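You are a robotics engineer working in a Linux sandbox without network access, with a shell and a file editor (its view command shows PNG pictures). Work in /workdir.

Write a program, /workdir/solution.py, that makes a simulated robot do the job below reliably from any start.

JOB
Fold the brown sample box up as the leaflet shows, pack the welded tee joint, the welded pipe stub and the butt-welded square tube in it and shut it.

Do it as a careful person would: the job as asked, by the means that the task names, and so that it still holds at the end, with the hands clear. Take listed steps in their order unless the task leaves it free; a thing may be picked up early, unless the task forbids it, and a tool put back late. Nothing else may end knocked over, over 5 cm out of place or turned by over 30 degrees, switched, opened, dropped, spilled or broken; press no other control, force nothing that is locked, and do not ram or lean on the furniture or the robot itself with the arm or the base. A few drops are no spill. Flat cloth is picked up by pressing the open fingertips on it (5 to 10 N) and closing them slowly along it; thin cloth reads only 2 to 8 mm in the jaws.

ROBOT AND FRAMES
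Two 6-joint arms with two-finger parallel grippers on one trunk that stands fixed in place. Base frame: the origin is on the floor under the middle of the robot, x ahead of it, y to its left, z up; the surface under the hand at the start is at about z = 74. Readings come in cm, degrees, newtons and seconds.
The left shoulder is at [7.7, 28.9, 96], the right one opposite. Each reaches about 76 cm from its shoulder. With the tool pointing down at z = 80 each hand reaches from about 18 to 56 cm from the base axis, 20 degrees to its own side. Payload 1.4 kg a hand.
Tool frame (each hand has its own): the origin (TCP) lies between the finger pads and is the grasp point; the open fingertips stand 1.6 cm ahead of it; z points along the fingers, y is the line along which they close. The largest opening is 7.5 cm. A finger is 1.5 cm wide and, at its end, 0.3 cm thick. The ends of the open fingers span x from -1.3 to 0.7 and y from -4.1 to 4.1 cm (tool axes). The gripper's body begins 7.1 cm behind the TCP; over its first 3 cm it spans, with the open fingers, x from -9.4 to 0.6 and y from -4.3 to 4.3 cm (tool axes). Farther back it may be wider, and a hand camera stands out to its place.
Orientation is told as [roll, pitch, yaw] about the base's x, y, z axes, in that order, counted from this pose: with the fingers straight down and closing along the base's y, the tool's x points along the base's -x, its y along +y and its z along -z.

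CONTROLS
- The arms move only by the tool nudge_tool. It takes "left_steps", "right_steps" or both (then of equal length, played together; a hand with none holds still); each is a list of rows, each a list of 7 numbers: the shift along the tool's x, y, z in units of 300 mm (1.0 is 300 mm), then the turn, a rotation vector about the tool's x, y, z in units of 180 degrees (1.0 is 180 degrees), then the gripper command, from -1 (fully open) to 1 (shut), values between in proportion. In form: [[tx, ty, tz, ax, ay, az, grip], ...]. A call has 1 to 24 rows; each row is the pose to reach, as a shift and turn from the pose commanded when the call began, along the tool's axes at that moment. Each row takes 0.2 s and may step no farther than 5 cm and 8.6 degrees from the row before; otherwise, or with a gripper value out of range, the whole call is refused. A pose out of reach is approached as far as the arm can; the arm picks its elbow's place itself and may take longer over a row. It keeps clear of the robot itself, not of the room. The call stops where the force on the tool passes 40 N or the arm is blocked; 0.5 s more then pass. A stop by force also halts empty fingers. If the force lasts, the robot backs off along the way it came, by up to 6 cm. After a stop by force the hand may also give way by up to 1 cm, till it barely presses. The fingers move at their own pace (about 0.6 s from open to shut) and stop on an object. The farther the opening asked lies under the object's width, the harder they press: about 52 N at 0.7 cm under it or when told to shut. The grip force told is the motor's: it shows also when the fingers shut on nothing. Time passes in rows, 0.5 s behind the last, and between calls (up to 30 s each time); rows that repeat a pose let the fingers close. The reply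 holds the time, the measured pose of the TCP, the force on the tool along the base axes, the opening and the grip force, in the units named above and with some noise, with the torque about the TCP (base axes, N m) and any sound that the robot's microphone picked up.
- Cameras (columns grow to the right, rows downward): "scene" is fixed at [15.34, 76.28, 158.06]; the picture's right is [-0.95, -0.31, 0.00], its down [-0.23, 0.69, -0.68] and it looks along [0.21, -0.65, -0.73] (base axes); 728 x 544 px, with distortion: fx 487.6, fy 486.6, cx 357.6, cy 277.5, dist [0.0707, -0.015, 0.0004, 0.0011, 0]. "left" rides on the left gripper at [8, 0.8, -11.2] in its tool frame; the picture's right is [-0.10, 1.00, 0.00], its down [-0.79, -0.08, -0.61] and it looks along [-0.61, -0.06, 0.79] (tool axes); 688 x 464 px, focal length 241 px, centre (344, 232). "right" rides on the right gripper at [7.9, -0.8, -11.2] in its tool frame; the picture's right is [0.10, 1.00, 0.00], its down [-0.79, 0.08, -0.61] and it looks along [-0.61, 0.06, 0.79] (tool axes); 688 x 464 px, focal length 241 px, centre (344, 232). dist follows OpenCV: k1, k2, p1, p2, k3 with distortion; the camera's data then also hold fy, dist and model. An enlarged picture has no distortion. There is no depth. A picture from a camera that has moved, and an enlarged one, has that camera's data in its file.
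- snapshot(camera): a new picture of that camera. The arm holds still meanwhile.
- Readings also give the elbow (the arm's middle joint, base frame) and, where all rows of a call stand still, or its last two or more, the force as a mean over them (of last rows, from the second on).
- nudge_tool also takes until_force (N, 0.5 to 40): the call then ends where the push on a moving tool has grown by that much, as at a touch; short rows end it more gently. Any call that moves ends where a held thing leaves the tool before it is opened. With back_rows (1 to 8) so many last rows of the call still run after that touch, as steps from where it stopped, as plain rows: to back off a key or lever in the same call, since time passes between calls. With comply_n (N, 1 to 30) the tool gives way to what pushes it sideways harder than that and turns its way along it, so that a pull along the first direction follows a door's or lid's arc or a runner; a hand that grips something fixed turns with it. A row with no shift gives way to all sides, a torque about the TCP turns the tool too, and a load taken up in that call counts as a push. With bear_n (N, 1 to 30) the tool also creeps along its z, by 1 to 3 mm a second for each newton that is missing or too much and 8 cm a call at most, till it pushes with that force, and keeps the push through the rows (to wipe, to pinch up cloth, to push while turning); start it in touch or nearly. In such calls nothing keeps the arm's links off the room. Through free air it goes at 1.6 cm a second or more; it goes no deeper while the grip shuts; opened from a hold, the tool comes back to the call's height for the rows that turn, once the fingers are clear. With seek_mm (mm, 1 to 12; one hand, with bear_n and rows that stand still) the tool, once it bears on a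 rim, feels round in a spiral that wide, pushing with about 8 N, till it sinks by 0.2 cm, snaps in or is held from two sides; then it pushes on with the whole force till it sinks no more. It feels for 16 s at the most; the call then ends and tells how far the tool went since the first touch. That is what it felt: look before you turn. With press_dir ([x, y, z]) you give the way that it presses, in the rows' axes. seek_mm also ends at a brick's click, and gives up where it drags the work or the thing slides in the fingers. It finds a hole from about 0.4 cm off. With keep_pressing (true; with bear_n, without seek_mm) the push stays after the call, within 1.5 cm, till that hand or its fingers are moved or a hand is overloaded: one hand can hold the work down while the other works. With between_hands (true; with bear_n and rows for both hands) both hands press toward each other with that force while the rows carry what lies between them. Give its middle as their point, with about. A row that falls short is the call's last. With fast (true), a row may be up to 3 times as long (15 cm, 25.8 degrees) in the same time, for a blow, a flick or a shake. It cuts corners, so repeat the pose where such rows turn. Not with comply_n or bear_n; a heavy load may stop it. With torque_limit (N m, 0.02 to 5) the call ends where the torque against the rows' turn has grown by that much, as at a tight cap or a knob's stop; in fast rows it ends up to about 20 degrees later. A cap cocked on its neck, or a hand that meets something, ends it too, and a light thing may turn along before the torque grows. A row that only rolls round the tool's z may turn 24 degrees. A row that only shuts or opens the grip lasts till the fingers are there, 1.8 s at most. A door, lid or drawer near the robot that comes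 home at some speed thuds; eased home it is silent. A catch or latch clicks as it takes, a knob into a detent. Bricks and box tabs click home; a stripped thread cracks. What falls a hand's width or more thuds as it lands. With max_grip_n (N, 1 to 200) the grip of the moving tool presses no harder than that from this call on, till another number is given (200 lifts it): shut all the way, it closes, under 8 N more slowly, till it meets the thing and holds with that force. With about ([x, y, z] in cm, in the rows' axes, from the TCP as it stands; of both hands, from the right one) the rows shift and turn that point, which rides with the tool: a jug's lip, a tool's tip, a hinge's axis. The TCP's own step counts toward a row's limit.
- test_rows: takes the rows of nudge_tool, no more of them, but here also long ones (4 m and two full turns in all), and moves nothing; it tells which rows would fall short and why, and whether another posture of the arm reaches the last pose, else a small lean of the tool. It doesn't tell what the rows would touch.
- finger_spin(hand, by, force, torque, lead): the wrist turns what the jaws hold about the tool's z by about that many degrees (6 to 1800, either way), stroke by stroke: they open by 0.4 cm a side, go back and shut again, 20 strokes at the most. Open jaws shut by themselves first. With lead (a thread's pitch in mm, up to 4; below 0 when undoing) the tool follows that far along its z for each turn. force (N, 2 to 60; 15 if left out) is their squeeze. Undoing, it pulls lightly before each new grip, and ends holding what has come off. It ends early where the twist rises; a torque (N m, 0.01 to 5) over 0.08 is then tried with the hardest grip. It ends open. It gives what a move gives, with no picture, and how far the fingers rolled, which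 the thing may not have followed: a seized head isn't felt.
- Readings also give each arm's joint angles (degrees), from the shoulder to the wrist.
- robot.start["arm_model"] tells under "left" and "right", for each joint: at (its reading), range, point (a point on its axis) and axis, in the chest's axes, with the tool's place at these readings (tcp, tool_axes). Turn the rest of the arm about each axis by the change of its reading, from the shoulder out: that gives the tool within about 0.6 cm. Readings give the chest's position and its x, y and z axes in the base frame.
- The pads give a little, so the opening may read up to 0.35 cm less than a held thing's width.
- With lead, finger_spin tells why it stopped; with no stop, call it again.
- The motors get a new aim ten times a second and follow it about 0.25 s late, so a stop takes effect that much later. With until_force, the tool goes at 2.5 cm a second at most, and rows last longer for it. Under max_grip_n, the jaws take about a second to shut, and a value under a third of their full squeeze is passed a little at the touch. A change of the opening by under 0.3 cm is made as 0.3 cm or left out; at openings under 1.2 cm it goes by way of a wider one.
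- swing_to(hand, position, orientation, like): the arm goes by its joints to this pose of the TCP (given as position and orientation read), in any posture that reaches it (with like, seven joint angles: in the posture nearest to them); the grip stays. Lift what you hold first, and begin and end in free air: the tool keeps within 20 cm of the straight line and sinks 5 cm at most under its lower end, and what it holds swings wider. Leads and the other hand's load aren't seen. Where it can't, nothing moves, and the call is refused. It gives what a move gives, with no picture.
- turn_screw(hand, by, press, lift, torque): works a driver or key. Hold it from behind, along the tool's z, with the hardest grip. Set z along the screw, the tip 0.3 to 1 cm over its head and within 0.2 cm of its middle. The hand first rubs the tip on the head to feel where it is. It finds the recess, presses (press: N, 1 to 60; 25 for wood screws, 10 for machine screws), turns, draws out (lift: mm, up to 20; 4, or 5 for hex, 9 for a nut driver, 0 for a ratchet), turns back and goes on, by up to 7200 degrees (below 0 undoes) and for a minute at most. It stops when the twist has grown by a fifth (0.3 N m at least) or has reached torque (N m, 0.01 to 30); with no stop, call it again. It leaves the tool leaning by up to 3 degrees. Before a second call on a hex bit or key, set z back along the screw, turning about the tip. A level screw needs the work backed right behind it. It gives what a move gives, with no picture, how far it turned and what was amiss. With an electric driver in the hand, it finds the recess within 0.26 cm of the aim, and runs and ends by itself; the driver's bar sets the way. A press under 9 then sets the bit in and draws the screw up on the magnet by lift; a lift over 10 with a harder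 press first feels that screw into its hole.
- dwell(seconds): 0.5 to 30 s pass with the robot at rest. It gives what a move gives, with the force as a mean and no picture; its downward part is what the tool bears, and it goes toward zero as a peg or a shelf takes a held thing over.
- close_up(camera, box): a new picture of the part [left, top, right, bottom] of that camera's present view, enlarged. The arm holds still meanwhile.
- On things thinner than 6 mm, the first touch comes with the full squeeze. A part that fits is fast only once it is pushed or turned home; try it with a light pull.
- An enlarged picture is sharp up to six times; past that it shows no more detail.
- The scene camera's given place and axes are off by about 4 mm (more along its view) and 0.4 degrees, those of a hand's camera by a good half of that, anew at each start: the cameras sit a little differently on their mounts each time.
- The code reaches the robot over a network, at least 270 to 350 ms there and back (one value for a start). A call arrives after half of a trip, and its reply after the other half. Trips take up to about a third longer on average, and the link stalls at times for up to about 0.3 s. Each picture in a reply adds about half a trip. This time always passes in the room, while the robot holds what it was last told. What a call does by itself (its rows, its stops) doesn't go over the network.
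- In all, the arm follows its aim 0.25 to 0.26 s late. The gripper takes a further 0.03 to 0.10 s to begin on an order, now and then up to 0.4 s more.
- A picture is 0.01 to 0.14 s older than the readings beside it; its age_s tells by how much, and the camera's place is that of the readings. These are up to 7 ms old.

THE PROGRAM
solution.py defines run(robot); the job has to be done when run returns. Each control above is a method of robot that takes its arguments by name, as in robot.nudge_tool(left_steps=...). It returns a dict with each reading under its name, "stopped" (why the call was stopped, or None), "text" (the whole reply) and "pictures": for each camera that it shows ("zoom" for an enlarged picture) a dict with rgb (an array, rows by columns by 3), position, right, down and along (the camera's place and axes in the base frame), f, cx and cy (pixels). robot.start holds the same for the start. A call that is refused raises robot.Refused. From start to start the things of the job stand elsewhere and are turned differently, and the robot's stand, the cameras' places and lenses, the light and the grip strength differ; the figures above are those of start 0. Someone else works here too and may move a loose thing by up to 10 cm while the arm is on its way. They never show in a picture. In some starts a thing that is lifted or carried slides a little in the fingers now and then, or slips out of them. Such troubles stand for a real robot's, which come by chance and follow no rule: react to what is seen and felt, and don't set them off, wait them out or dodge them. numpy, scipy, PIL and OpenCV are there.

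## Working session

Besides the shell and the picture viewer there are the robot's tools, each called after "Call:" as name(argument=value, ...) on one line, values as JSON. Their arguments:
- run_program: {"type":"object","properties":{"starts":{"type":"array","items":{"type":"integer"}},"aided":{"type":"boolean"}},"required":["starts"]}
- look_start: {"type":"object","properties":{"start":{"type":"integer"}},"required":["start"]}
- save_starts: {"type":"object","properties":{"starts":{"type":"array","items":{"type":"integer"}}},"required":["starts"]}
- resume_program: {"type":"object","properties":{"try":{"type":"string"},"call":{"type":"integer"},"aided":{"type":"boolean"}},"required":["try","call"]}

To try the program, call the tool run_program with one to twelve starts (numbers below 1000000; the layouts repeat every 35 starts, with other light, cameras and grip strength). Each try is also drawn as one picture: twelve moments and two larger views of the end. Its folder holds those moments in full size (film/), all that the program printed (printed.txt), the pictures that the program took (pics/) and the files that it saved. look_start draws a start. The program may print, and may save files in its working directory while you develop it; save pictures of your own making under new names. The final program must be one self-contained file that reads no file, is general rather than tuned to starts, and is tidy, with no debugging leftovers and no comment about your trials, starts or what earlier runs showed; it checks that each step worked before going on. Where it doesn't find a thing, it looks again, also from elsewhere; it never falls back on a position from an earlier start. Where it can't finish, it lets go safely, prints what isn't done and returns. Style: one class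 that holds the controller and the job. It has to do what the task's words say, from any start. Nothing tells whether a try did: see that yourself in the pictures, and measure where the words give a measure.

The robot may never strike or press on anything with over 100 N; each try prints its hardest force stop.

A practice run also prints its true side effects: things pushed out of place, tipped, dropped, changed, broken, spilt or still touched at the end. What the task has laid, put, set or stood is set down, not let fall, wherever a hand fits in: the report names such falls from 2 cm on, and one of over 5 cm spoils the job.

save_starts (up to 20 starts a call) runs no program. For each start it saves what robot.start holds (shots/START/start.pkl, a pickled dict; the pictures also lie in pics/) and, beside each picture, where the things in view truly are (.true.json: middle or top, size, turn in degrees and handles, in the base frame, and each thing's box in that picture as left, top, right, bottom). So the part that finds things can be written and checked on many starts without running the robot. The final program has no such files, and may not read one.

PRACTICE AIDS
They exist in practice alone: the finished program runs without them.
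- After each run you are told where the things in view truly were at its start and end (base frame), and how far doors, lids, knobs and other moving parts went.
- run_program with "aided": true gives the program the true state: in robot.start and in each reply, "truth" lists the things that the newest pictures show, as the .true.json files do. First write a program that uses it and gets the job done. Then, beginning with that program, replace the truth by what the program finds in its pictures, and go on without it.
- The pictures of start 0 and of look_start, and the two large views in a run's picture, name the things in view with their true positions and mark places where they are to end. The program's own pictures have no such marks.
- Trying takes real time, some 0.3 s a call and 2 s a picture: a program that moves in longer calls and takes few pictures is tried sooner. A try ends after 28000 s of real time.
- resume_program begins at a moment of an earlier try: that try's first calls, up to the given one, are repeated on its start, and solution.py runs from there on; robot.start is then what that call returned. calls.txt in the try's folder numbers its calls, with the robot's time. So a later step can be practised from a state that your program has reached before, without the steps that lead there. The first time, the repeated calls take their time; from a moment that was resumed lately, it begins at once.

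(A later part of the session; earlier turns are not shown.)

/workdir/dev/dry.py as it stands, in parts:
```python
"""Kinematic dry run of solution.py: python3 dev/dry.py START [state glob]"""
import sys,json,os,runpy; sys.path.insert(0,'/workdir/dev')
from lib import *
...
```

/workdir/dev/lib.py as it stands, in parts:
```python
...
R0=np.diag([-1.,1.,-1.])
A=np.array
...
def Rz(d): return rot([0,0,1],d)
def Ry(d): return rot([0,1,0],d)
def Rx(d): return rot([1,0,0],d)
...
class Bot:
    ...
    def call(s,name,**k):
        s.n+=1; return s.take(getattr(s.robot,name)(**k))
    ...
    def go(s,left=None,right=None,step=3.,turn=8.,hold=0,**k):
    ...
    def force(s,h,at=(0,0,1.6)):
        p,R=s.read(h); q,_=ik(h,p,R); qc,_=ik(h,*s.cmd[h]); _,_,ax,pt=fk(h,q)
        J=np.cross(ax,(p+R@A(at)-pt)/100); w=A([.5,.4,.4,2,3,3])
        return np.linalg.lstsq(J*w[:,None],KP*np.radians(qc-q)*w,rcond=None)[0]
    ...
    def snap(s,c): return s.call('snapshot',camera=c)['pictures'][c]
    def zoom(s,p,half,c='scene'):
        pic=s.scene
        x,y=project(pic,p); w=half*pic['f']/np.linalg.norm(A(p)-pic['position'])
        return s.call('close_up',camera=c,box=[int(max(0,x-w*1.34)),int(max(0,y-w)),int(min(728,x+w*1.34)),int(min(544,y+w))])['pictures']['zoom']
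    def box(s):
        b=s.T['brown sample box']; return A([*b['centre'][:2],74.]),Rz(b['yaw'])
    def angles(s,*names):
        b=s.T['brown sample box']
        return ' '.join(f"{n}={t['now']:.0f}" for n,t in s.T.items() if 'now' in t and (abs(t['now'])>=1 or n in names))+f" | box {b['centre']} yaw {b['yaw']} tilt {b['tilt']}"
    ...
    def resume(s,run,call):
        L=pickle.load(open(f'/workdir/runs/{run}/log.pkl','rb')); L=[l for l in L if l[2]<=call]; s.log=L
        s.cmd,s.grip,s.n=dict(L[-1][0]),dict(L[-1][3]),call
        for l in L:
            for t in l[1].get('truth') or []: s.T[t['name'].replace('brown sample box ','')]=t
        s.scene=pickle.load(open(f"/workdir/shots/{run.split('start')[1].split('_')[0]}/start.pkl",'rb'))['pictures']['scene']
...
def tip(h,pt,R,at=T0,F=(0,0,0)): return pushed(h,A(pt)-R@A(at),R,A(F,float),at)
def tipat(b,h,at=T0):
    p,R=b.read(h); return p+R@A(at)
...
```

Call:
resume_program(try="014_start13", call=7, aided=true)

```text
start 13: the program ran to its end; ended at 76 s after 18 calls; force stops 0; side effects: sample box is still touched; picture: runs/015_start13/film.png
truly, at the start (base frame, cm): brown sample box middle [52.3, 3.7, 74.1], turned 29.0 degrees; welded tee joint middle [38.1, -26.2, 75.3], turned 75.0 degrees; brown sample box inside top [52.2, 3.8, 74.3], turned 29.0 degrees; welded pipe stub middle [50.8, -27.3, 75.3], turned -44.0 degrees; butt-welded square tube middle [65.4, -27.0, 75.2], turned 91.0 degrees; brown sample box left back ear middle [35.6, 7.4, 74.1], turned to 0.0 degrees (shut 90.0, open 0.0); brown sample box left lid wing middle [31.2, 17.7, 74.1], turned to 0.0 degrees (shut 90.0, open 0.0); brown sample box left side middle [41.0, -2.5, 74.1], turned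 to 0.0 degrees (shut 90.0, open 0.0); brown sample box back wall middle [46.8, 13.6, 74.1], turned to -0.0 degrees (shut 90.0, open 0.0); brown sample box lid middle [41.7, 23.1, 74.1], turned to -0.0 degrees (shut 90.0, open 0.0); brown sample box left front ear middle [46.5, -12.3, 74.1], turned to -0.0 degrees (shut 90.0, open 0.0); brown sample box lid flap middle [36.7, 32.2, 74.1], turned to 0.0 degrees (shut 90.0, open 0.0); brown sample box front wall middle [57.7, -6.2, 74.1], turned to -0.0 degrees (shut 90.0, open 0.0); brown sample box right back ear middle [58.1, 19.7, 74.1], turned to 0.0 degrees (shut 90.0, open 0.0); brown sample box right lid wing middle [51.8, 29.0, 74.1], turned to 0.0 degrees (shut 90.0, open 0.0); brown sample box wall top middle [59.2, -8.9, 74.1], turned to -0.0 degrees (shut 90.0, open 0.0)
truly, at the end (base frame, cm): brown sample box middle [43.6, 2.7, 74.1], turned 1.0 degrees; welded tee joint middle [38.1, -26.2, 75.3], turned 75.0 degrees; brown sample box inside top [43.6, 2.9, 74.3], turned 1.0 degrees; welded pipe stub middle [50.8, -27.3, 75.3], turned -44.0 degrees; butt-welded square tube middle [65.4, -27.0, 75.2], turned 91.0 degrees; brown sample box front wall middle [43.8, -8.6, 74.2], turned to 0.0 degrees (shut 90.0, open 0.0); brown sample box left side middle [30.7, 2.4, 74.2], turned to 0.9 degrees (shut 90.0, open 0.0); brown sample box wall top middle [43.8, -11.6, 74.2], turned to 0.1 degrees (shut 90.0, open 0.0); brown sample box left back ear middle [30.5, 13.7, 74.2], turned to 0.0 degrees (shut 90.0, open 0.0); brown sample box inner wall middle [43.9, -14.5, 74.2], turned to 0.0 degrees (shut 90.0, open 0.0); brown sample box left front ear middle [31.0, -8.8, 74.2], turned to -0.0 degrees (shut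 90.0, open 0.0); brown sample box right side middle [56.4, 3.0, 74.2], turned to 0.0 degrees (shut 90.0, open 0.0); brown sample box right front ear middle [56.6, -8.3, 74.2], turned to 0.0 degrees (shut 90.0, open 0.0); brown sample box back wall middle [43.3, 14.0, 74.1], turned to 0.0 degrees (shut 90.0, open 0.0); brown sample box left lid wing middle [31.3, 24.9, 74.2], turned to 0.1 degrees (shut 90.0, open 0.0); brown sample box right back ear middle [56.1, 14.2, 74.2], turned to 0.0 degrees (shut 90.0, open 0.0)
truly, parts that move: brown sample box left back ear turns from 90 (shut) to 0 (open) degrees: 0 at the start, 0 to 0 on the way, 0 at the end; brown sample box left lid wing turns from 90 (shut) to 0 (open) degrees: 0 at the start, 0 to 0.1 on the way, 0.1 at the end; brown sample box left side turns from 90 (shut) to 0 (open) degrees: 0 at the start, 0 to 4.2 on the way, 0.9 at the end; brown sample box back wall turns from 90 (shut) to 0 (open) degrees: -0 at the start, -0.1 to -0 on the way, 0 at the end; brown sample box lid turns from 90 (shut) to 0 (open) degrees: -0 at the start, -0 to -0 on the way, -0 at the end; brown sample box left front ear turns from 90 (shut) to 0 (open) degrees: -0 at the start, -0 to -0 on the way, -0 at the end; brown sample box lid flap turns from 90 (shut) to 0 (open) degrees: 0 at the start, 0 to 0 on the way, 0 at the end; brown sample box front wall turns from 90 (shut) to 0 (open) degrees: -0 at the start, -0 to -0 on the way, 0 at the end
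NOTE 0 right hand out of reach, approached as far as the arm can: row 21 (row 21: the arm would meet the robot's body; short by 0.3 cm and 0.0 degrees)
[8]  l read [47.83 21.35 85.31] err [-0.06 -0.3  -0.28] [-0.01  0.3  -0.  ] F [ 0.   0.2 -1.3] w 0.0
[8]  r read [36.83 -5.8  85.87] err [ 0.16 -0.22 -0.33] [-0.31  0.44 -0.27] F [-0.6  0.6 -4.5] w 0.0
 | box [43.5, 2.7, 74.2] yaw 1.0 tilt 0
15 (-14.3, -2.3) [-14.33   4.36  -2.12] [ 1.8  -1.85 -5.57]  | box [43.6, 2.7, 74.1] yaw 1.0 tilt 0
16 (-14.3, -1) [-14.66   4.58  -1.32] [ 0.02 -0.18  0.54] left side=3 | box [43.6, 2.7, 74.1] yaw 1.0 tilt 0
17 (-14.3, 0) [-14.96   4.79  -0.54] [ 0.15 -0.11  1.37] left side=4 | box [43.6, 2.7, 74.2] yaw 1.0 tilt 0
18 (-14.5, 1) [-15.12   4.72   0.58] [ 0.76 -0.43 -0.25]  | box [43.6, 2.7, 74.1] yaw 1.0 tilt 0
19 (-14, 2) [-14.18   4.26   1.92] [ 0.36 -0.32 -0.84]  | box [43.6, 2.7, 74.1] yaw 1.0 tilt 0
20 (-13.5, 2.5) [-13.53   4.36   2.55] [ 0.77 -1.1  -2.52]  | box [43.6, 2.7, 74.1] yaw 1.0 tilt 0
21 (-12, 3) [-11.9    4.27   3.22] [ 1.   -1.31 -3.41]  | box [43.6, 2.7, 74.1] yaw 1.0 tilt 0
22 (-11, 3) [-10.89   4.24   3.26] [ 1.1  -1.37 -3.56]  | box [43.6, 2.7, 74.1] yaw 1.0 tilt 0
23 (-15, 3) [-14.75   4.26   3.11] [ 0.37 -0.62 -1.42]  | box [43.6, 2.7, 74.1] yaw 1.0 tilt 0
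24 wait [-14.79   4.27   3.11] [ 0.54 -0.7  -1.69]  | box [43.6, 2.7, 74.1] yaw 1.0 tilt 0
```

```bash
cd /workdir; cat runs/015_start13/calls.txt | head -20 | tr '\n' ';'; cat > solution.py <<'E'
import sys; sys.path.insert(0,'/workdir/dev')
from lib import *
def run(robot):
    b=Bot(robot); b.resume('015_start13',15)
    o,Q=b.box()
    P=lambda u,v,h: o+Q@[u,v,h]
    R=Q@Ry(-26)@Rx(-25)@Rz(-90)@R0; at=(0,-3.75,1.6)
    f=lambda u,h,R=R: tip('left',P(u,4,h),R,at)
    def rep(t):
        x=Q.T@(tipat(b,'left',at)-o); print(b.n,t,x,Q.T@b.force('left',at),A(b.last['left_force']),b.angles()[:50]); return x
    for u,h in ((-13.6,-2.3),(-13,-2.3),(-12.6,-1),(-12.2,0),(-11.8,1),(-11.4,2),(-15,1),(-11,2),(-10,2.5),(-15,2),(-9,2.5),(-14,2.5),(-8,2.5),(-14,2.5)):
        b.go(left=[f(u,h)],step=.5,hold=2); rep((u,h))
    b.call('dwell',seconds=20); rep('wait')
    b.zoom(P(-10,0,0),14); b.snap('left')
E
```

```text
1 1.9 s nudge_tool;2 5.2 s nudge_tool;3 6.8 s nudge_tool;4 8.9 s nudge_tool;5 14.2 s nudge_tool;6 19.4 s nudge_tool;7 24.6 s nudge_tool;8 26.4 s nudge_tool;9 26.8 s snapshot;10 31.2 s nudge_tool;11 32.7 s nudge_tool;12 34.7 s nudge_tool;13 36.4 s nudge_tool;14 36.6 s snapshot;15 39.1 s nudge_tool;16 40.9 s nudge_tool;17 42.5 s nudge_tool;18 44.4 s nudge_tool;19 46.2 s nudge_tool;20 47.9 s nudge_tool;
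```

Call:
resume_program(try="015_start13", call=15, aided=true)

```text
start 13: the program ran to its end; ended at 98 s after 17 calls; force stops 0; side effects: sample box is still touched; picture: runs/016_start13/film.png
truly, at the start (base frame, cm): brown sample box middle [52.3, 3.7, 74.1], turned 29.0 degrees; welded tee joint middle [38.1, -26.2, 75.3], turned 75.0 degrees; brown sample box inside top [52.2, 3.8, 74.3], turned 29.0 degrees; welded pipe stub middle [50.8, -27.3, 75.3], turned -44.0 degrees; butt-welded square tube middle [65.4, -27.0, 75.2], turned 91.0 degrees; brown sample box left back ear middle [35.6, 7.4, 74.1], turned to 0.0 degrees (shut 90.0, open 0.0); brown sample box left lid wing middle [31.2, 17.7, 74.1], turned to 0.0 degrees (shut 90.0, open 0.0); brown sample box left side middle [41.0, -2.5, 74.1], turned to 0.0 degrees (shut 90.0, open 0.0); brown sample box back wall middle [46.8, 13.6, 74.1], turned to -0.0 degrees (shut 90.0, open 0.0); brown sample box lid middle [41.7, 23.1, 74.1], turned to -0.0 degrees (shut 90.0, open 0.0); brown sample box left front ear middle [46.5, -12.3, 74.1], turned to -0.0 degrees (shut 90.0, open 0.0); brown sample box lid flap middle [36.7, 32.2, 74.1], turned to 0.0 degrees (shut 90.0, open 0.0); brown sample box front wall middle [57.7, -6.2, 74.1], turned to -0.0 degrees (shut 90.0, open 0.0); brown sample box right back ear middle [58.1, 19.7, 74.1], turned to 0.0 degrees (shut 90.0, open 0.0); brown sample box right lid wing middle [51.8, 29.0, 74.1], turned to 0.0 degrees (shut 90.0, open 0.0); brown sample box wall top middle [59.2, -8.9, 74.1], turned to -0.0 degrees (shut 90.0, open 0.0)
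truly, at the end (base frame, cm): brown sample box middle [44.1, 2.8, 74.1], turned -2.0 degrees; welded tee joint middle [38.1, -26.2, 75.3], turned 75.0 degrees; brown sample box inside top [44.1, 2.9, 74.3], turned -2.0 degrees; butt-welded square tube middle [65.4, -27.0, 75.2], turned 91.0 degrees; brown sample box front wall middle [43.7, -8.6, 74.2], turned to 0.9 degrees (shut 90.0, open 0.0); brown sample box left side middle [31.3, 3.2, 74.2], turned to 0.3 degrees (shut 90.0, open 0.0); brown sample box wall top middle [43.7, -11.5, 74.2], turned to 0.1 degrees (shut 90.0, open 0.0); brown sample box left back ear middle [31.6, 14.4, 74.2], turned to 0.0 degrees (shut 90.0, open 0.0); brown sample box inner wall middle [43.6, -14.5, 74.3], turned to 0.0 degrees (shut 90.0, open 0.0); brown sample box left front ear middle [30.9, -8.1, 74.2], turned to 1.2 degrees (shut 90.0, open 0.0); brown sample box right front ear middle [56.5, -8.9, 74.2], turned to 1.3 degrees (shut 90.0, open 0.0); brown sample box right side middle [56.9, 2.4, 74.2], turned to 0.0 degrees (shut 90.0, open 0.0); brown sample box back wall middle [44.4, 14.1, 74.1], turned to 0.0 degrees (shut 90.0, open 0.0); brown sample box left lid wing middle [33.0, 25.6, 74.2], turned to 0.1 degrees (shut 90.0, open 0.0); brown sample box right back ear middle [57.2, 13.6, 74.2], turned to 0.0 degrees (shut 90.0, open 0.0); brown sample box lid middle [44.8, 24.9, 74.1], turned to -0.0 degrees (shut 90.0, open 0.0)
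truly, parts that move: brown sample box left back ear turns from 90 (shut) to 0 (open) degrees: 0 at the start, 0 to 0 on the way, 0 at the end; brown sample box left lid wing turns from 90 (shut) to 0 (open) degrees: 0 at the start, 0 to 0.1 on the way, 0.1 at the end; brown sample box left side turns from 90 (shut) to 0 (open) degrees: 0 at the start, 0 to 10.5 on the way, 0.3 at the end; brown sample box back wall turns from 90 (shut) to 0 (open) degrees: -0 at the start, -2.1 to -0 on the way, 0 at the end; brown sample box lid turns from 90 (shut) to 0 (open) degrees: -0 at the start, -1 to -0 on the way, -0 at the end; brown sample box left front ear turns from 90 (shut) to 0 (open) degrees: -0 at the start, -0 to 1.7 on the way, 1.2 at the end; brown sample box lid flap turns from 90 (shut) to 0 (open) degrees: 0 at the start, 0 to 0 on the way, 0 at the end; brown sample box front wall turns from 90 (shut) to 0 (open) degrees: -0 at the start, -0 to 2.5 on the way, 0.9 at the end
16 (-13.6, -2.3) [-14.26   4.45  -2.41] [ 2.4  -1.5  -4.71] [-1.8  0.1  1.5]  | box [43.6, 2.7, 74.1] yaw 1.0 tilt 0
17 (-13, -2.3) [-14.14   4.53  -2.59] [ 2.95 -1.53 -4.78] [-3.2 -0.1  0.6]  | box [43.6, 2.7, 74.1] yaw 1.0 tilt 0
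18 (-12.6, -1) [-13.97   4.82  -1.77] [ 1.28 -0.04  0.95] [-2.   0.3 -2.8] left side=7 | box [43.7, 2.7, 74.2] yaw 0.0 tilt 0
19 (-12.2, 0) [-13.9    5.26  -1.02] [ 1.53 -0.55  0.92] [-0.9  0.5 -3.4] left side=8 front wall=1 back wall=-1 right front 
20 (-11.8, 1) [-13.8    5.59  -0.25] [ 1.73 -0.76  1.36] [-2.5  0.8 -3.4] left side=10 front wall=2 back wall=-2 left front 
21 (-11.4, 2) [-13.79   5.81   0.44] [ 1.7  -0.72  2.76] [-1.2  0.2 -3.6] left side=10 front wall=2 back wall=-2 left front 
22 (-15, 1) [-14.97   4.32   1.07] [ 0.89 -1.01 -2.59] [ 1.6 -0.6 -0.7] left front ear=1 right front ear=1 lid=-1 | box [4
23 (-11, 2) [-10.89   4.21   2.28] [ 1.23 -1.47 -3.9 ] [0.4 1.2 0.6] left front ear=1 right front ear=1 | box [44.1, 2.
24 (-10, 2.5) [-9.96  4.29  2.75] [ 1.27 -1.43 -3.83] [-1.2 -0.2  0.5] left front ear=1 right front ear=1 | box [44.1, 2.
25 (-15, 2) [-14.92   4.35   2.14] [ 1.25 -1.4  -3.62] [ 0.8 -0.2 -0.5] left front ear=1 right front ear=1 | box [44.1, 2.
26 (-9, 2.5) [-8.95  4.34  2.73] [ 1.1  -1.29 -3.42] [-1.3  0.4  1. ] left front ear=1 right front ear=1 | box [44.1, 2.
27 (-14, 2.5) [-13.85   4.36   2.48] [-0.   -0.24 -0.27] [ 1.3  0.2 -0.1] left front ear=1 right front ear=1 | box [44.1, 2.
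28 (-8, 2.5) [-7.9   4.33  2.78] [ 1.11 -1.33 -3.5 ] [-0.7  0.3  0.4] left front ear=1 right front ear=1 | box [44.1, 2.
29 (-14, 2.5) [-13.84   4.32   2.52] [ 0.18 -0.43 -0.73] [ 1.5 -0.4 -0.6] left front ear=1 right front ear=1 | box [44.1, 2.
30 wait [-13.87   4.31   2.52] [ 0.25 -0.45 -0.86] [ 1.5  0.1 -0.7] left front ear=1 right front ear=1 | box [44.1, 2.
```

```bash
cd /workdir; ls; ls runs | tail -5; cat dev/lib.py
```

```text
dev
pics
runs
shots
solution.py
start0
summ.py
012_start16
013_start13
014_start13
015_start13
016_start13
import numpy as np, pickle, cv2
from scipy.spatial.transform import Rotation as Rot
np.set_printoptions(precision=2,suppress=True,linewidth=200)
R0=np.diag([-1.,1.,-1.])
A=np.array
def rpy2R(o): return Rot.from_euler('xyz',o,degrees=True).as_matrix()@R0
def R2rpy(R): return Rot.from_matrix(R@R0).as_euler('xyz',degrees=True)
def rot(axis,deg):
    a=np.asarray(axis,float); return Rot.from_rotvec(a/np.linalg.norm(a)*np.radians(deg)).as_matrix()
def Rz(d): return rot([0,0,1],d)
def Ry(d): return rot([0,1,0],d)
def Rx(d): return rot([1,0,0],d)
def rv(R): return Rot.from_matrix(R).as_rotvec(degrees=True)
def unit(v): v=A(v,float); return v/np.linalg.norm(v)
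def frame(z,x):
    z=unit(z); x=A(x,float); x=unit(x-(x@z)*z); return np.stack([x,np.cross(z,x),z],1)
LIM=A([[-148,173],[-88,118],[2,175],[-88,88],[2,178],[-118,118]],float)
FORE=np.hypot(24.5,6); BEND=np.degrees(np.arctan2(6,24.5))
def ik(hand,p,R):
    s=1 if hand=='left' else -1
    W=A(p)-4.4*R[:,0]-16.63*R[:,2]-[6,30*s,96]
    az=np.degrees(np.arctan2(W[1],W[0])); r=np.hypot(W[0],W[1])-2
    T=Rz(-az)@R; z=T[:,2]
    pitch=np.degrees(np.arctan2(z[0],-z[2]))   # 0 down, + outward
    side=np.degrees(np.arcsin(np.clip(z[1],-1,1)))
    a=r-7.4*np.sin(np.radians(pitch)); b=W[2]+7.4*np.cos(np.radians(pitch))
    d=np.hypot(a,b); c=(d*d-26.4**2-FORE**2)/(2*26.4*FORE)
    e=np.degrees(np.arccos(np.clip(c,-1,1)))
    q2=np.degrees(np.arctan2(a,b)-np.arctan2(FORE*np.sin(np.radians(e)),26.4+FORE*np.cos(np.radians(e))))
    q3=e+BEND; q4=180-pitch-q2-q3
    M=(Ry(-pitch)@Rx(side)).T@T@R0
    roll=np.degrees(np.arctan2(M[1,0],M[0,0]))
    q=A([-s*az,q2,q3,q4,90+s*side,s*roll])
    return q,26.4+FORE-d
def margin(hand,p,R):
    q,slack=ik(hand,p,R)
    return min((q-LIM[:,0]).min(),(LIM[:,1]-q).min(),slack*8)
def project(pic,P):
    P=np.asarray(P,float); d=P-np.asarray(pic['position'])
    z=d@pic['along']; x=d@pic['right']/z; y=d@pic['down']/z
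    if 'dist' in pic:
        k1,k2,p1,p2,k3=pic['dist']; r2=x*x+y*y; g=1+k1*r2+k2*r2*r2+k3*r2**3
        x,y=x*g+2*p1*x*y+p2*(r2+2*x*x), y*g+p1*(r2+2*y*y)+2*p2*x*y
    return np.stack([pic['f']*x+pic['cx'],pic.get('fy',pic['f'])*y+pic['cy']],-1)
HANDS=('left','right')
class Bot:
    def __init__(s,robot):
        s.robot=robot; s.last=robot.start; s.cmd={}; s.grip={}; s.T={}; s.n=0; s.log=[]
        s.take(robot.start)
        for h in HANDS:
            s.cmd[h]=s.read(h); s.grip[h]=s.last[h+'_gripper_width']
    def take(s,r):
        if 'left_position' in r: s.last=r
        for t in r.get('truth') or []: s.T[t['name'].replace('brown sample box ','')]=t
        if r.get('stopped'): print('STOPPED',r['stopped'])
        for l in r.get('text','').split('\n'):
            if l and not l.startswith(('t:','left_','right_','chest','left joints','right joints','taken')) and 'its own' not in l: print('NOTE',s.n,l[:300])
        return r
    def call(s,name,**k):
        s.n+=1; return s.take(getattr(s.robot,name)(**k))
    def read(s,h): return A(s.last[h+'_position']),rpy2R(s.last[h+'_orientation'])
    def swing(s,h,p,R):
        s.call('swing_to',hand=h,position=[float(x) for x in p],orientation=[float(x) for x in R2rpy(R)]); s.cmd[h]=(A(p,float),R)
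    def rows(s,h,way,step,turn):
        out=[]; p0,Ra=s.cmd[h]; g0=s.grip[h]
        for w in way:
            p=A(w[0],float) if w[0] is not None else p0; R=w[1] if len(w)>1 and w[1] is not None else Ra; g=w[2] if len(w)>2 else g0
            v=rv(Ra.T@R); n=max(1,int(np.ceil(max(np.linalg.norm(p-p0)/step,np.linalg.norm(v)/turn)-1e-6)))
            for i in range(1,n+1):
                out.append((p0+(p-p0)*i/n,Ra@Rot.from_rotvec(v*i/n,degrees=True).as_matrix(),g0+(g-g0)*i/n))
            p0,Ra,g0=p,R,g
        return out
    def go(s,left=None,right=None,step=3.,turn=8.,hold=0,**k):
        P={h:s.rows(h,w,step,turn) for h,w in (('left',left),('right',right)) if w}
        n=max(len(v) for v in P.values())+hold
        for h in P: P[h]+= [P[h][-1]]*(n-len(P[h]))
        cur={h:[(*s.cmd[h],s.grip[h])]*n for h in HANDS}; cur.update(P)
        g=min(gap(balls('left',*l),balls('right',*r)) for l,r in zip(cur['left'],cur['right']))
        m=min(margin(h,p,R) for h in P for p,R,_ in P[h])
        pl=min(platform_gap(balls(h,*x)) for h in P for x in P[h])
        if g<0.5 or m<1 or pl<1: print(f'WARN call {s.n+1} gap {g:.1f} margin {m:.0f} plat {pl:.1f}')
        for i in range(0,n,24):
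            kw={}
            for h in P:
                p0,Ra=s.cmd[h]
                kw[h+'_steps']=[[*map(float,Ra.T@(p-p0)/30),*map(float,rv(Ra.T@R)/180),float(np.clip(1-g/3.75,-1,1))] for p,R,g in P[h][i:i+24]]
                p,R,g=P[h][i:i+24][-1]; s.cmd[h]=(p,R); s.grip[h]=g
            r=s.call('nudge_tool',**kw,**k); s.log.append((dict(s.cmd),r,s.n,dict(s.grip))); pickle.dump(s.log,open('log.pkl','wb'))
            if r['stopped'] or 'out of reach' in r['text']:
                for h in P: s.cmd[h]=s.read(h)
                if not k: raise RuntimeError('stopped')
                break
        return r
    def force(s,h,at=(0,0,1.6)):
        p,R=s.read(h); q,_=ik(h,p,R); qc,_=ik(h,*s.cmd[h]); _,_,ax,pt=fk(h,q)
        J=np.cross(ax,(p+R@A(at)-pt)/100); w=A([.5,.4,.4,2,3,3])
        return np.linalg.lstsq(J*w[:,None],KP*np.radians(qc-q)*w,rcond=None)[0]
    def err(s,h):
        p,R=s.read(h); return p-s.cmd[h][0],rv(R@s.cmd[h][1].T)
    def st(s,tag,h):
        print(f'[{s.n}]',tag,h[0],'read',A(s.last[h+'_position']),'err',*s.err(h),'F',A(s.last[h+'_force']),'w',s.last[h+'_gripper_width'])
    def snap(s,c): return s.call('snapshot',camera=c)['pictures'][c]
    def zoom(s,p,half,c='scene'):
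        pic=s.scene
        x,y=project(pic,p); w=half*pic['f']/np.linalg.norm(A(p)-pic['position'])
        return s.call('close_up',camera=c,box=[int(max(0,x-w*1.34)),int(max(0,y-w)),int(min(728,x+w*1.34)),int(min(544,y+w))])['pictures']['zoom']
    def box(s):
        b=s.T['brown sample box']; return A([*b['centre'][:2],74.]),Rz(b['yaw'])
    def angles(s,*names):
        b=s.T['brown sample box']
        return ' '.join(f"{n}={t['now']:.0f}" for n,t in s.T.items() if 'now' in t and (abs(t['now'])>=1 or n in names))+f" | box {b['centre']} yaw {b['yaw']} tilt {b['tilt']}"
    def save(s,fn='state.pkl'): pickle.dump((s.cmd,s.grip,s.T,s.scene),open(fn,'wb'))
    def resume(s,run,call):
        L=pickle.load(open(f'/workdir/runs/{run}/log.pkl','rb')); L=[l for l in L if l[2]<=call]; s.log=L
        s.cmd,s.grip,s.n=dict(L[-1][0]),dict(L[-1][3]),call
        for l in L:
            for t in l[1].get('truth') or []: s.T[t['name'].replace('brown sample box ','')]=t
        s.scene=pickle.load(open(f"/workdir/shots/{run.split('start')[1].split('_')[0]}/start.pkl",'rb'))['pictures']['scene']
    def load(s,fn):
        import glob
        s.cmd,s.grip,T,s.scene=pickle.load(open(glob.glob('/workdir/runs/'+fn)[0],'rb')); s.T={**T,**s.T}

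def hand_balls(w):
    B=[]
    for s in (-1,1):
        for z,xs,r in ((1.0,(-.3,),.5),(-.2,(-1.2,0),.6),(-1.6,(-2.3,-1.2,-.1),.75),(-3.1,(-3.4,-1.8,-.2),.9),(-4.7,(-4.7,-2.5,-.3),1.05),(-6.3,(-8.3,-6.3,-4.3,-2.3,-.3),1.2)):
            B+=[(x,s*(w/2+(1.6-z)*.12),z,r) for x in xs]
    B+=[(x,y,-8.6,1.5) for x in (-8,-4.4,-.8) for y in (-3,0,3)]
    B+=[(-4.4,0,z,3.3) for z in (-11,-14,-17)]+[(-8.8,0,-11,2)]
    B+=[(x,0,-12,.9) for x in (0,2,4,6)]+[(8.6,0,-12,2.4)]
    return A(B)
def balls(h,p,R,w):
    B=hand_balls(w); C=B[:,:3]@R.T+p
    s=1 if h=='left' else -1; q,_=ik(h,p,R); Z=Rz(-s*q[0]); S=A([6,30*s,96.])+Z@[2,0,0]
    E=S+Z@Ry(q[1])@[0,0,26.4]; J=E+Z@Ry(q[1]+q[2]-90)@[24.5,0,6]; L=Z@Ry(q[1]+q[2]+q[3]-180)
    arm=[(*(S+(E-S)*t),4.5) for t in (.3,.55,.8,1)]+[(*(E+(J-E)*t),4.) for t in (.2,.4,.6,.8,1)]+[(*(J+L@[6,0,-7.4]),3.6),(*(J+L@[4,0,-3]),3.4)]
    return np.vstack([np.c_[C,B[:,3]],arm])
def gap(a,b): return (np.linalg.norm(a[:,None,:3]-b[None,:,:3],axis=2)-a[:,None,3]-b[None,:,3]).min()
def platform_gap(B):
    B=B[:-11]; d=np.maximum(0,np.maximum(A([-15,-43,86.])-B[:,:3],B[:,:3]-A([15,43,92.]))); return (np.linalg.norm(d,axis=1)-B[:,3]).min()
def check(tag,L=None,R=None):
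    o=tag
    Bs={}
    for h,a in (('left',L),('right',R)):
        if a is None: continue
        Bs[h]=balls(h,*a); q,sl=ik(h,a[0],a[1])
        o+=f' {h[0]}: q{q.round(0)} m={margin(h,a[0],a[1]):.0f} low={(Bs[h][2:,2]-Bs[h][2:,3])[np.r_[0:15,17:len(Bs[h])-2]].min()-74:.1f} plat={platform_gap(Bs[h]):.1f}'
    if len(Bs)==2: o+=f' gap={gap(*Bs.values()):.1f}'
    print(o)

KP=A([80,80,80,10,10,10.])
def fk(hand,q):
    s=1 if hand=='left' else -1
    Z=Rz(-s*q[0]); O=A([6,30*s,96.]); S=O+Z@[2,0,0]
    E=S+Z@Ry(q[1])@[0,0,26.4]; J=E+Z@Ry(q[1]+q[2]-90)@[24.5,0,6]; L=Z@Ry(q[1]+q[2]+q[3]-180)
    W=J+L@[0,0,-7.4]; R=L@Rx(s*(q[4]-90))@Rz(s*q[5])@R0; p=W+4.4*R[:,0]+16.63*R[:,2]
    ax=A([[0,0,-s],Z[:,1],Z[:,1],Z[:,1],s*L[:,0],-s*R[:,2]]); pt=A([O,S,E,J,W,W])
    return p,R,ax,pt
def pushed(hand,p,R,F,at=(0,0,1.6)):
    q,_=ik(hand,p,R); _,_,ax,pt=fk(hand,q)
    tau=np.cross(ax,(p+R@A(at)-pt)/100)@A(F,float)
    return fk(hand,q+np.degrees(tau/KP))[:2]

T0=A([0,0,1.6])
def tip(h,pt,R,at=T0,F=(0,0,0)): return pushed(h,A(pt)-R@A(at),R,A(F,float),at)
def tipat(b,h,at=T0):
    p,R=b.read(h); return p+R@A(at)
def land(b,L,depth=.7):
    """L: hand -> (point,R,at,w). Returns hand -> measured height"""
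    b.go(**{h:[(*tip(h,pt+[0,0,1.8],R,at),w)] for h,(pt,R,at,w) in L.items()},hold=1)
    b.go(**{h:[tip(h,pt-[0,0,depth],R,at)] for h,(pt,R,at,w) in L.items()},step=.5,hold=1)
    return {h:tipat(b,h,L[h][2]) for h in L}
def drag(b,goal,yaw,spots,Rs,N=3.5):
    o,Q=b.box()
    b.go(**{h:[(*tip(h,o+Q@[*spots[h],9],Rs[h]),0)] for h in spots})
    z=land(b,{h:(o+Q@[*spots[h],.3],Rs[h],T0,0) for h in spots})
    for it in range(4):
        o,Q=b.box(); G=A([*goal,74.]); ya=(yaw-rv(Q)[2]+180)%360-180
        print('drag',o,rv(Q)[2].round(1),[tipat(b,h) for h in spots])
        if np.linalg.norm(G-o)<.5 and abs(ya)<1.5: break
        W={}
        for h in spots:
            a=tipat(b,h); loc=a-o; pts=[o+(G-o)*t+Rz(ya*t)@loc for t in np.linspace(0,1,21)]
            d=unit((pts[-1]-pts[0])*[1,1,0])
            W[h]=[tip(h,x,Rs[h],T0,d*.5*N-[0,0,N]) for x in pts]
        b.go(**W,step=4.9,hold=1)
    b.go(**{h:[tip(h,tipat(b,h),Rs[h]),tip(h,tipat(b,h)+[0,0,8],Rs[h])] for h in spots})
```

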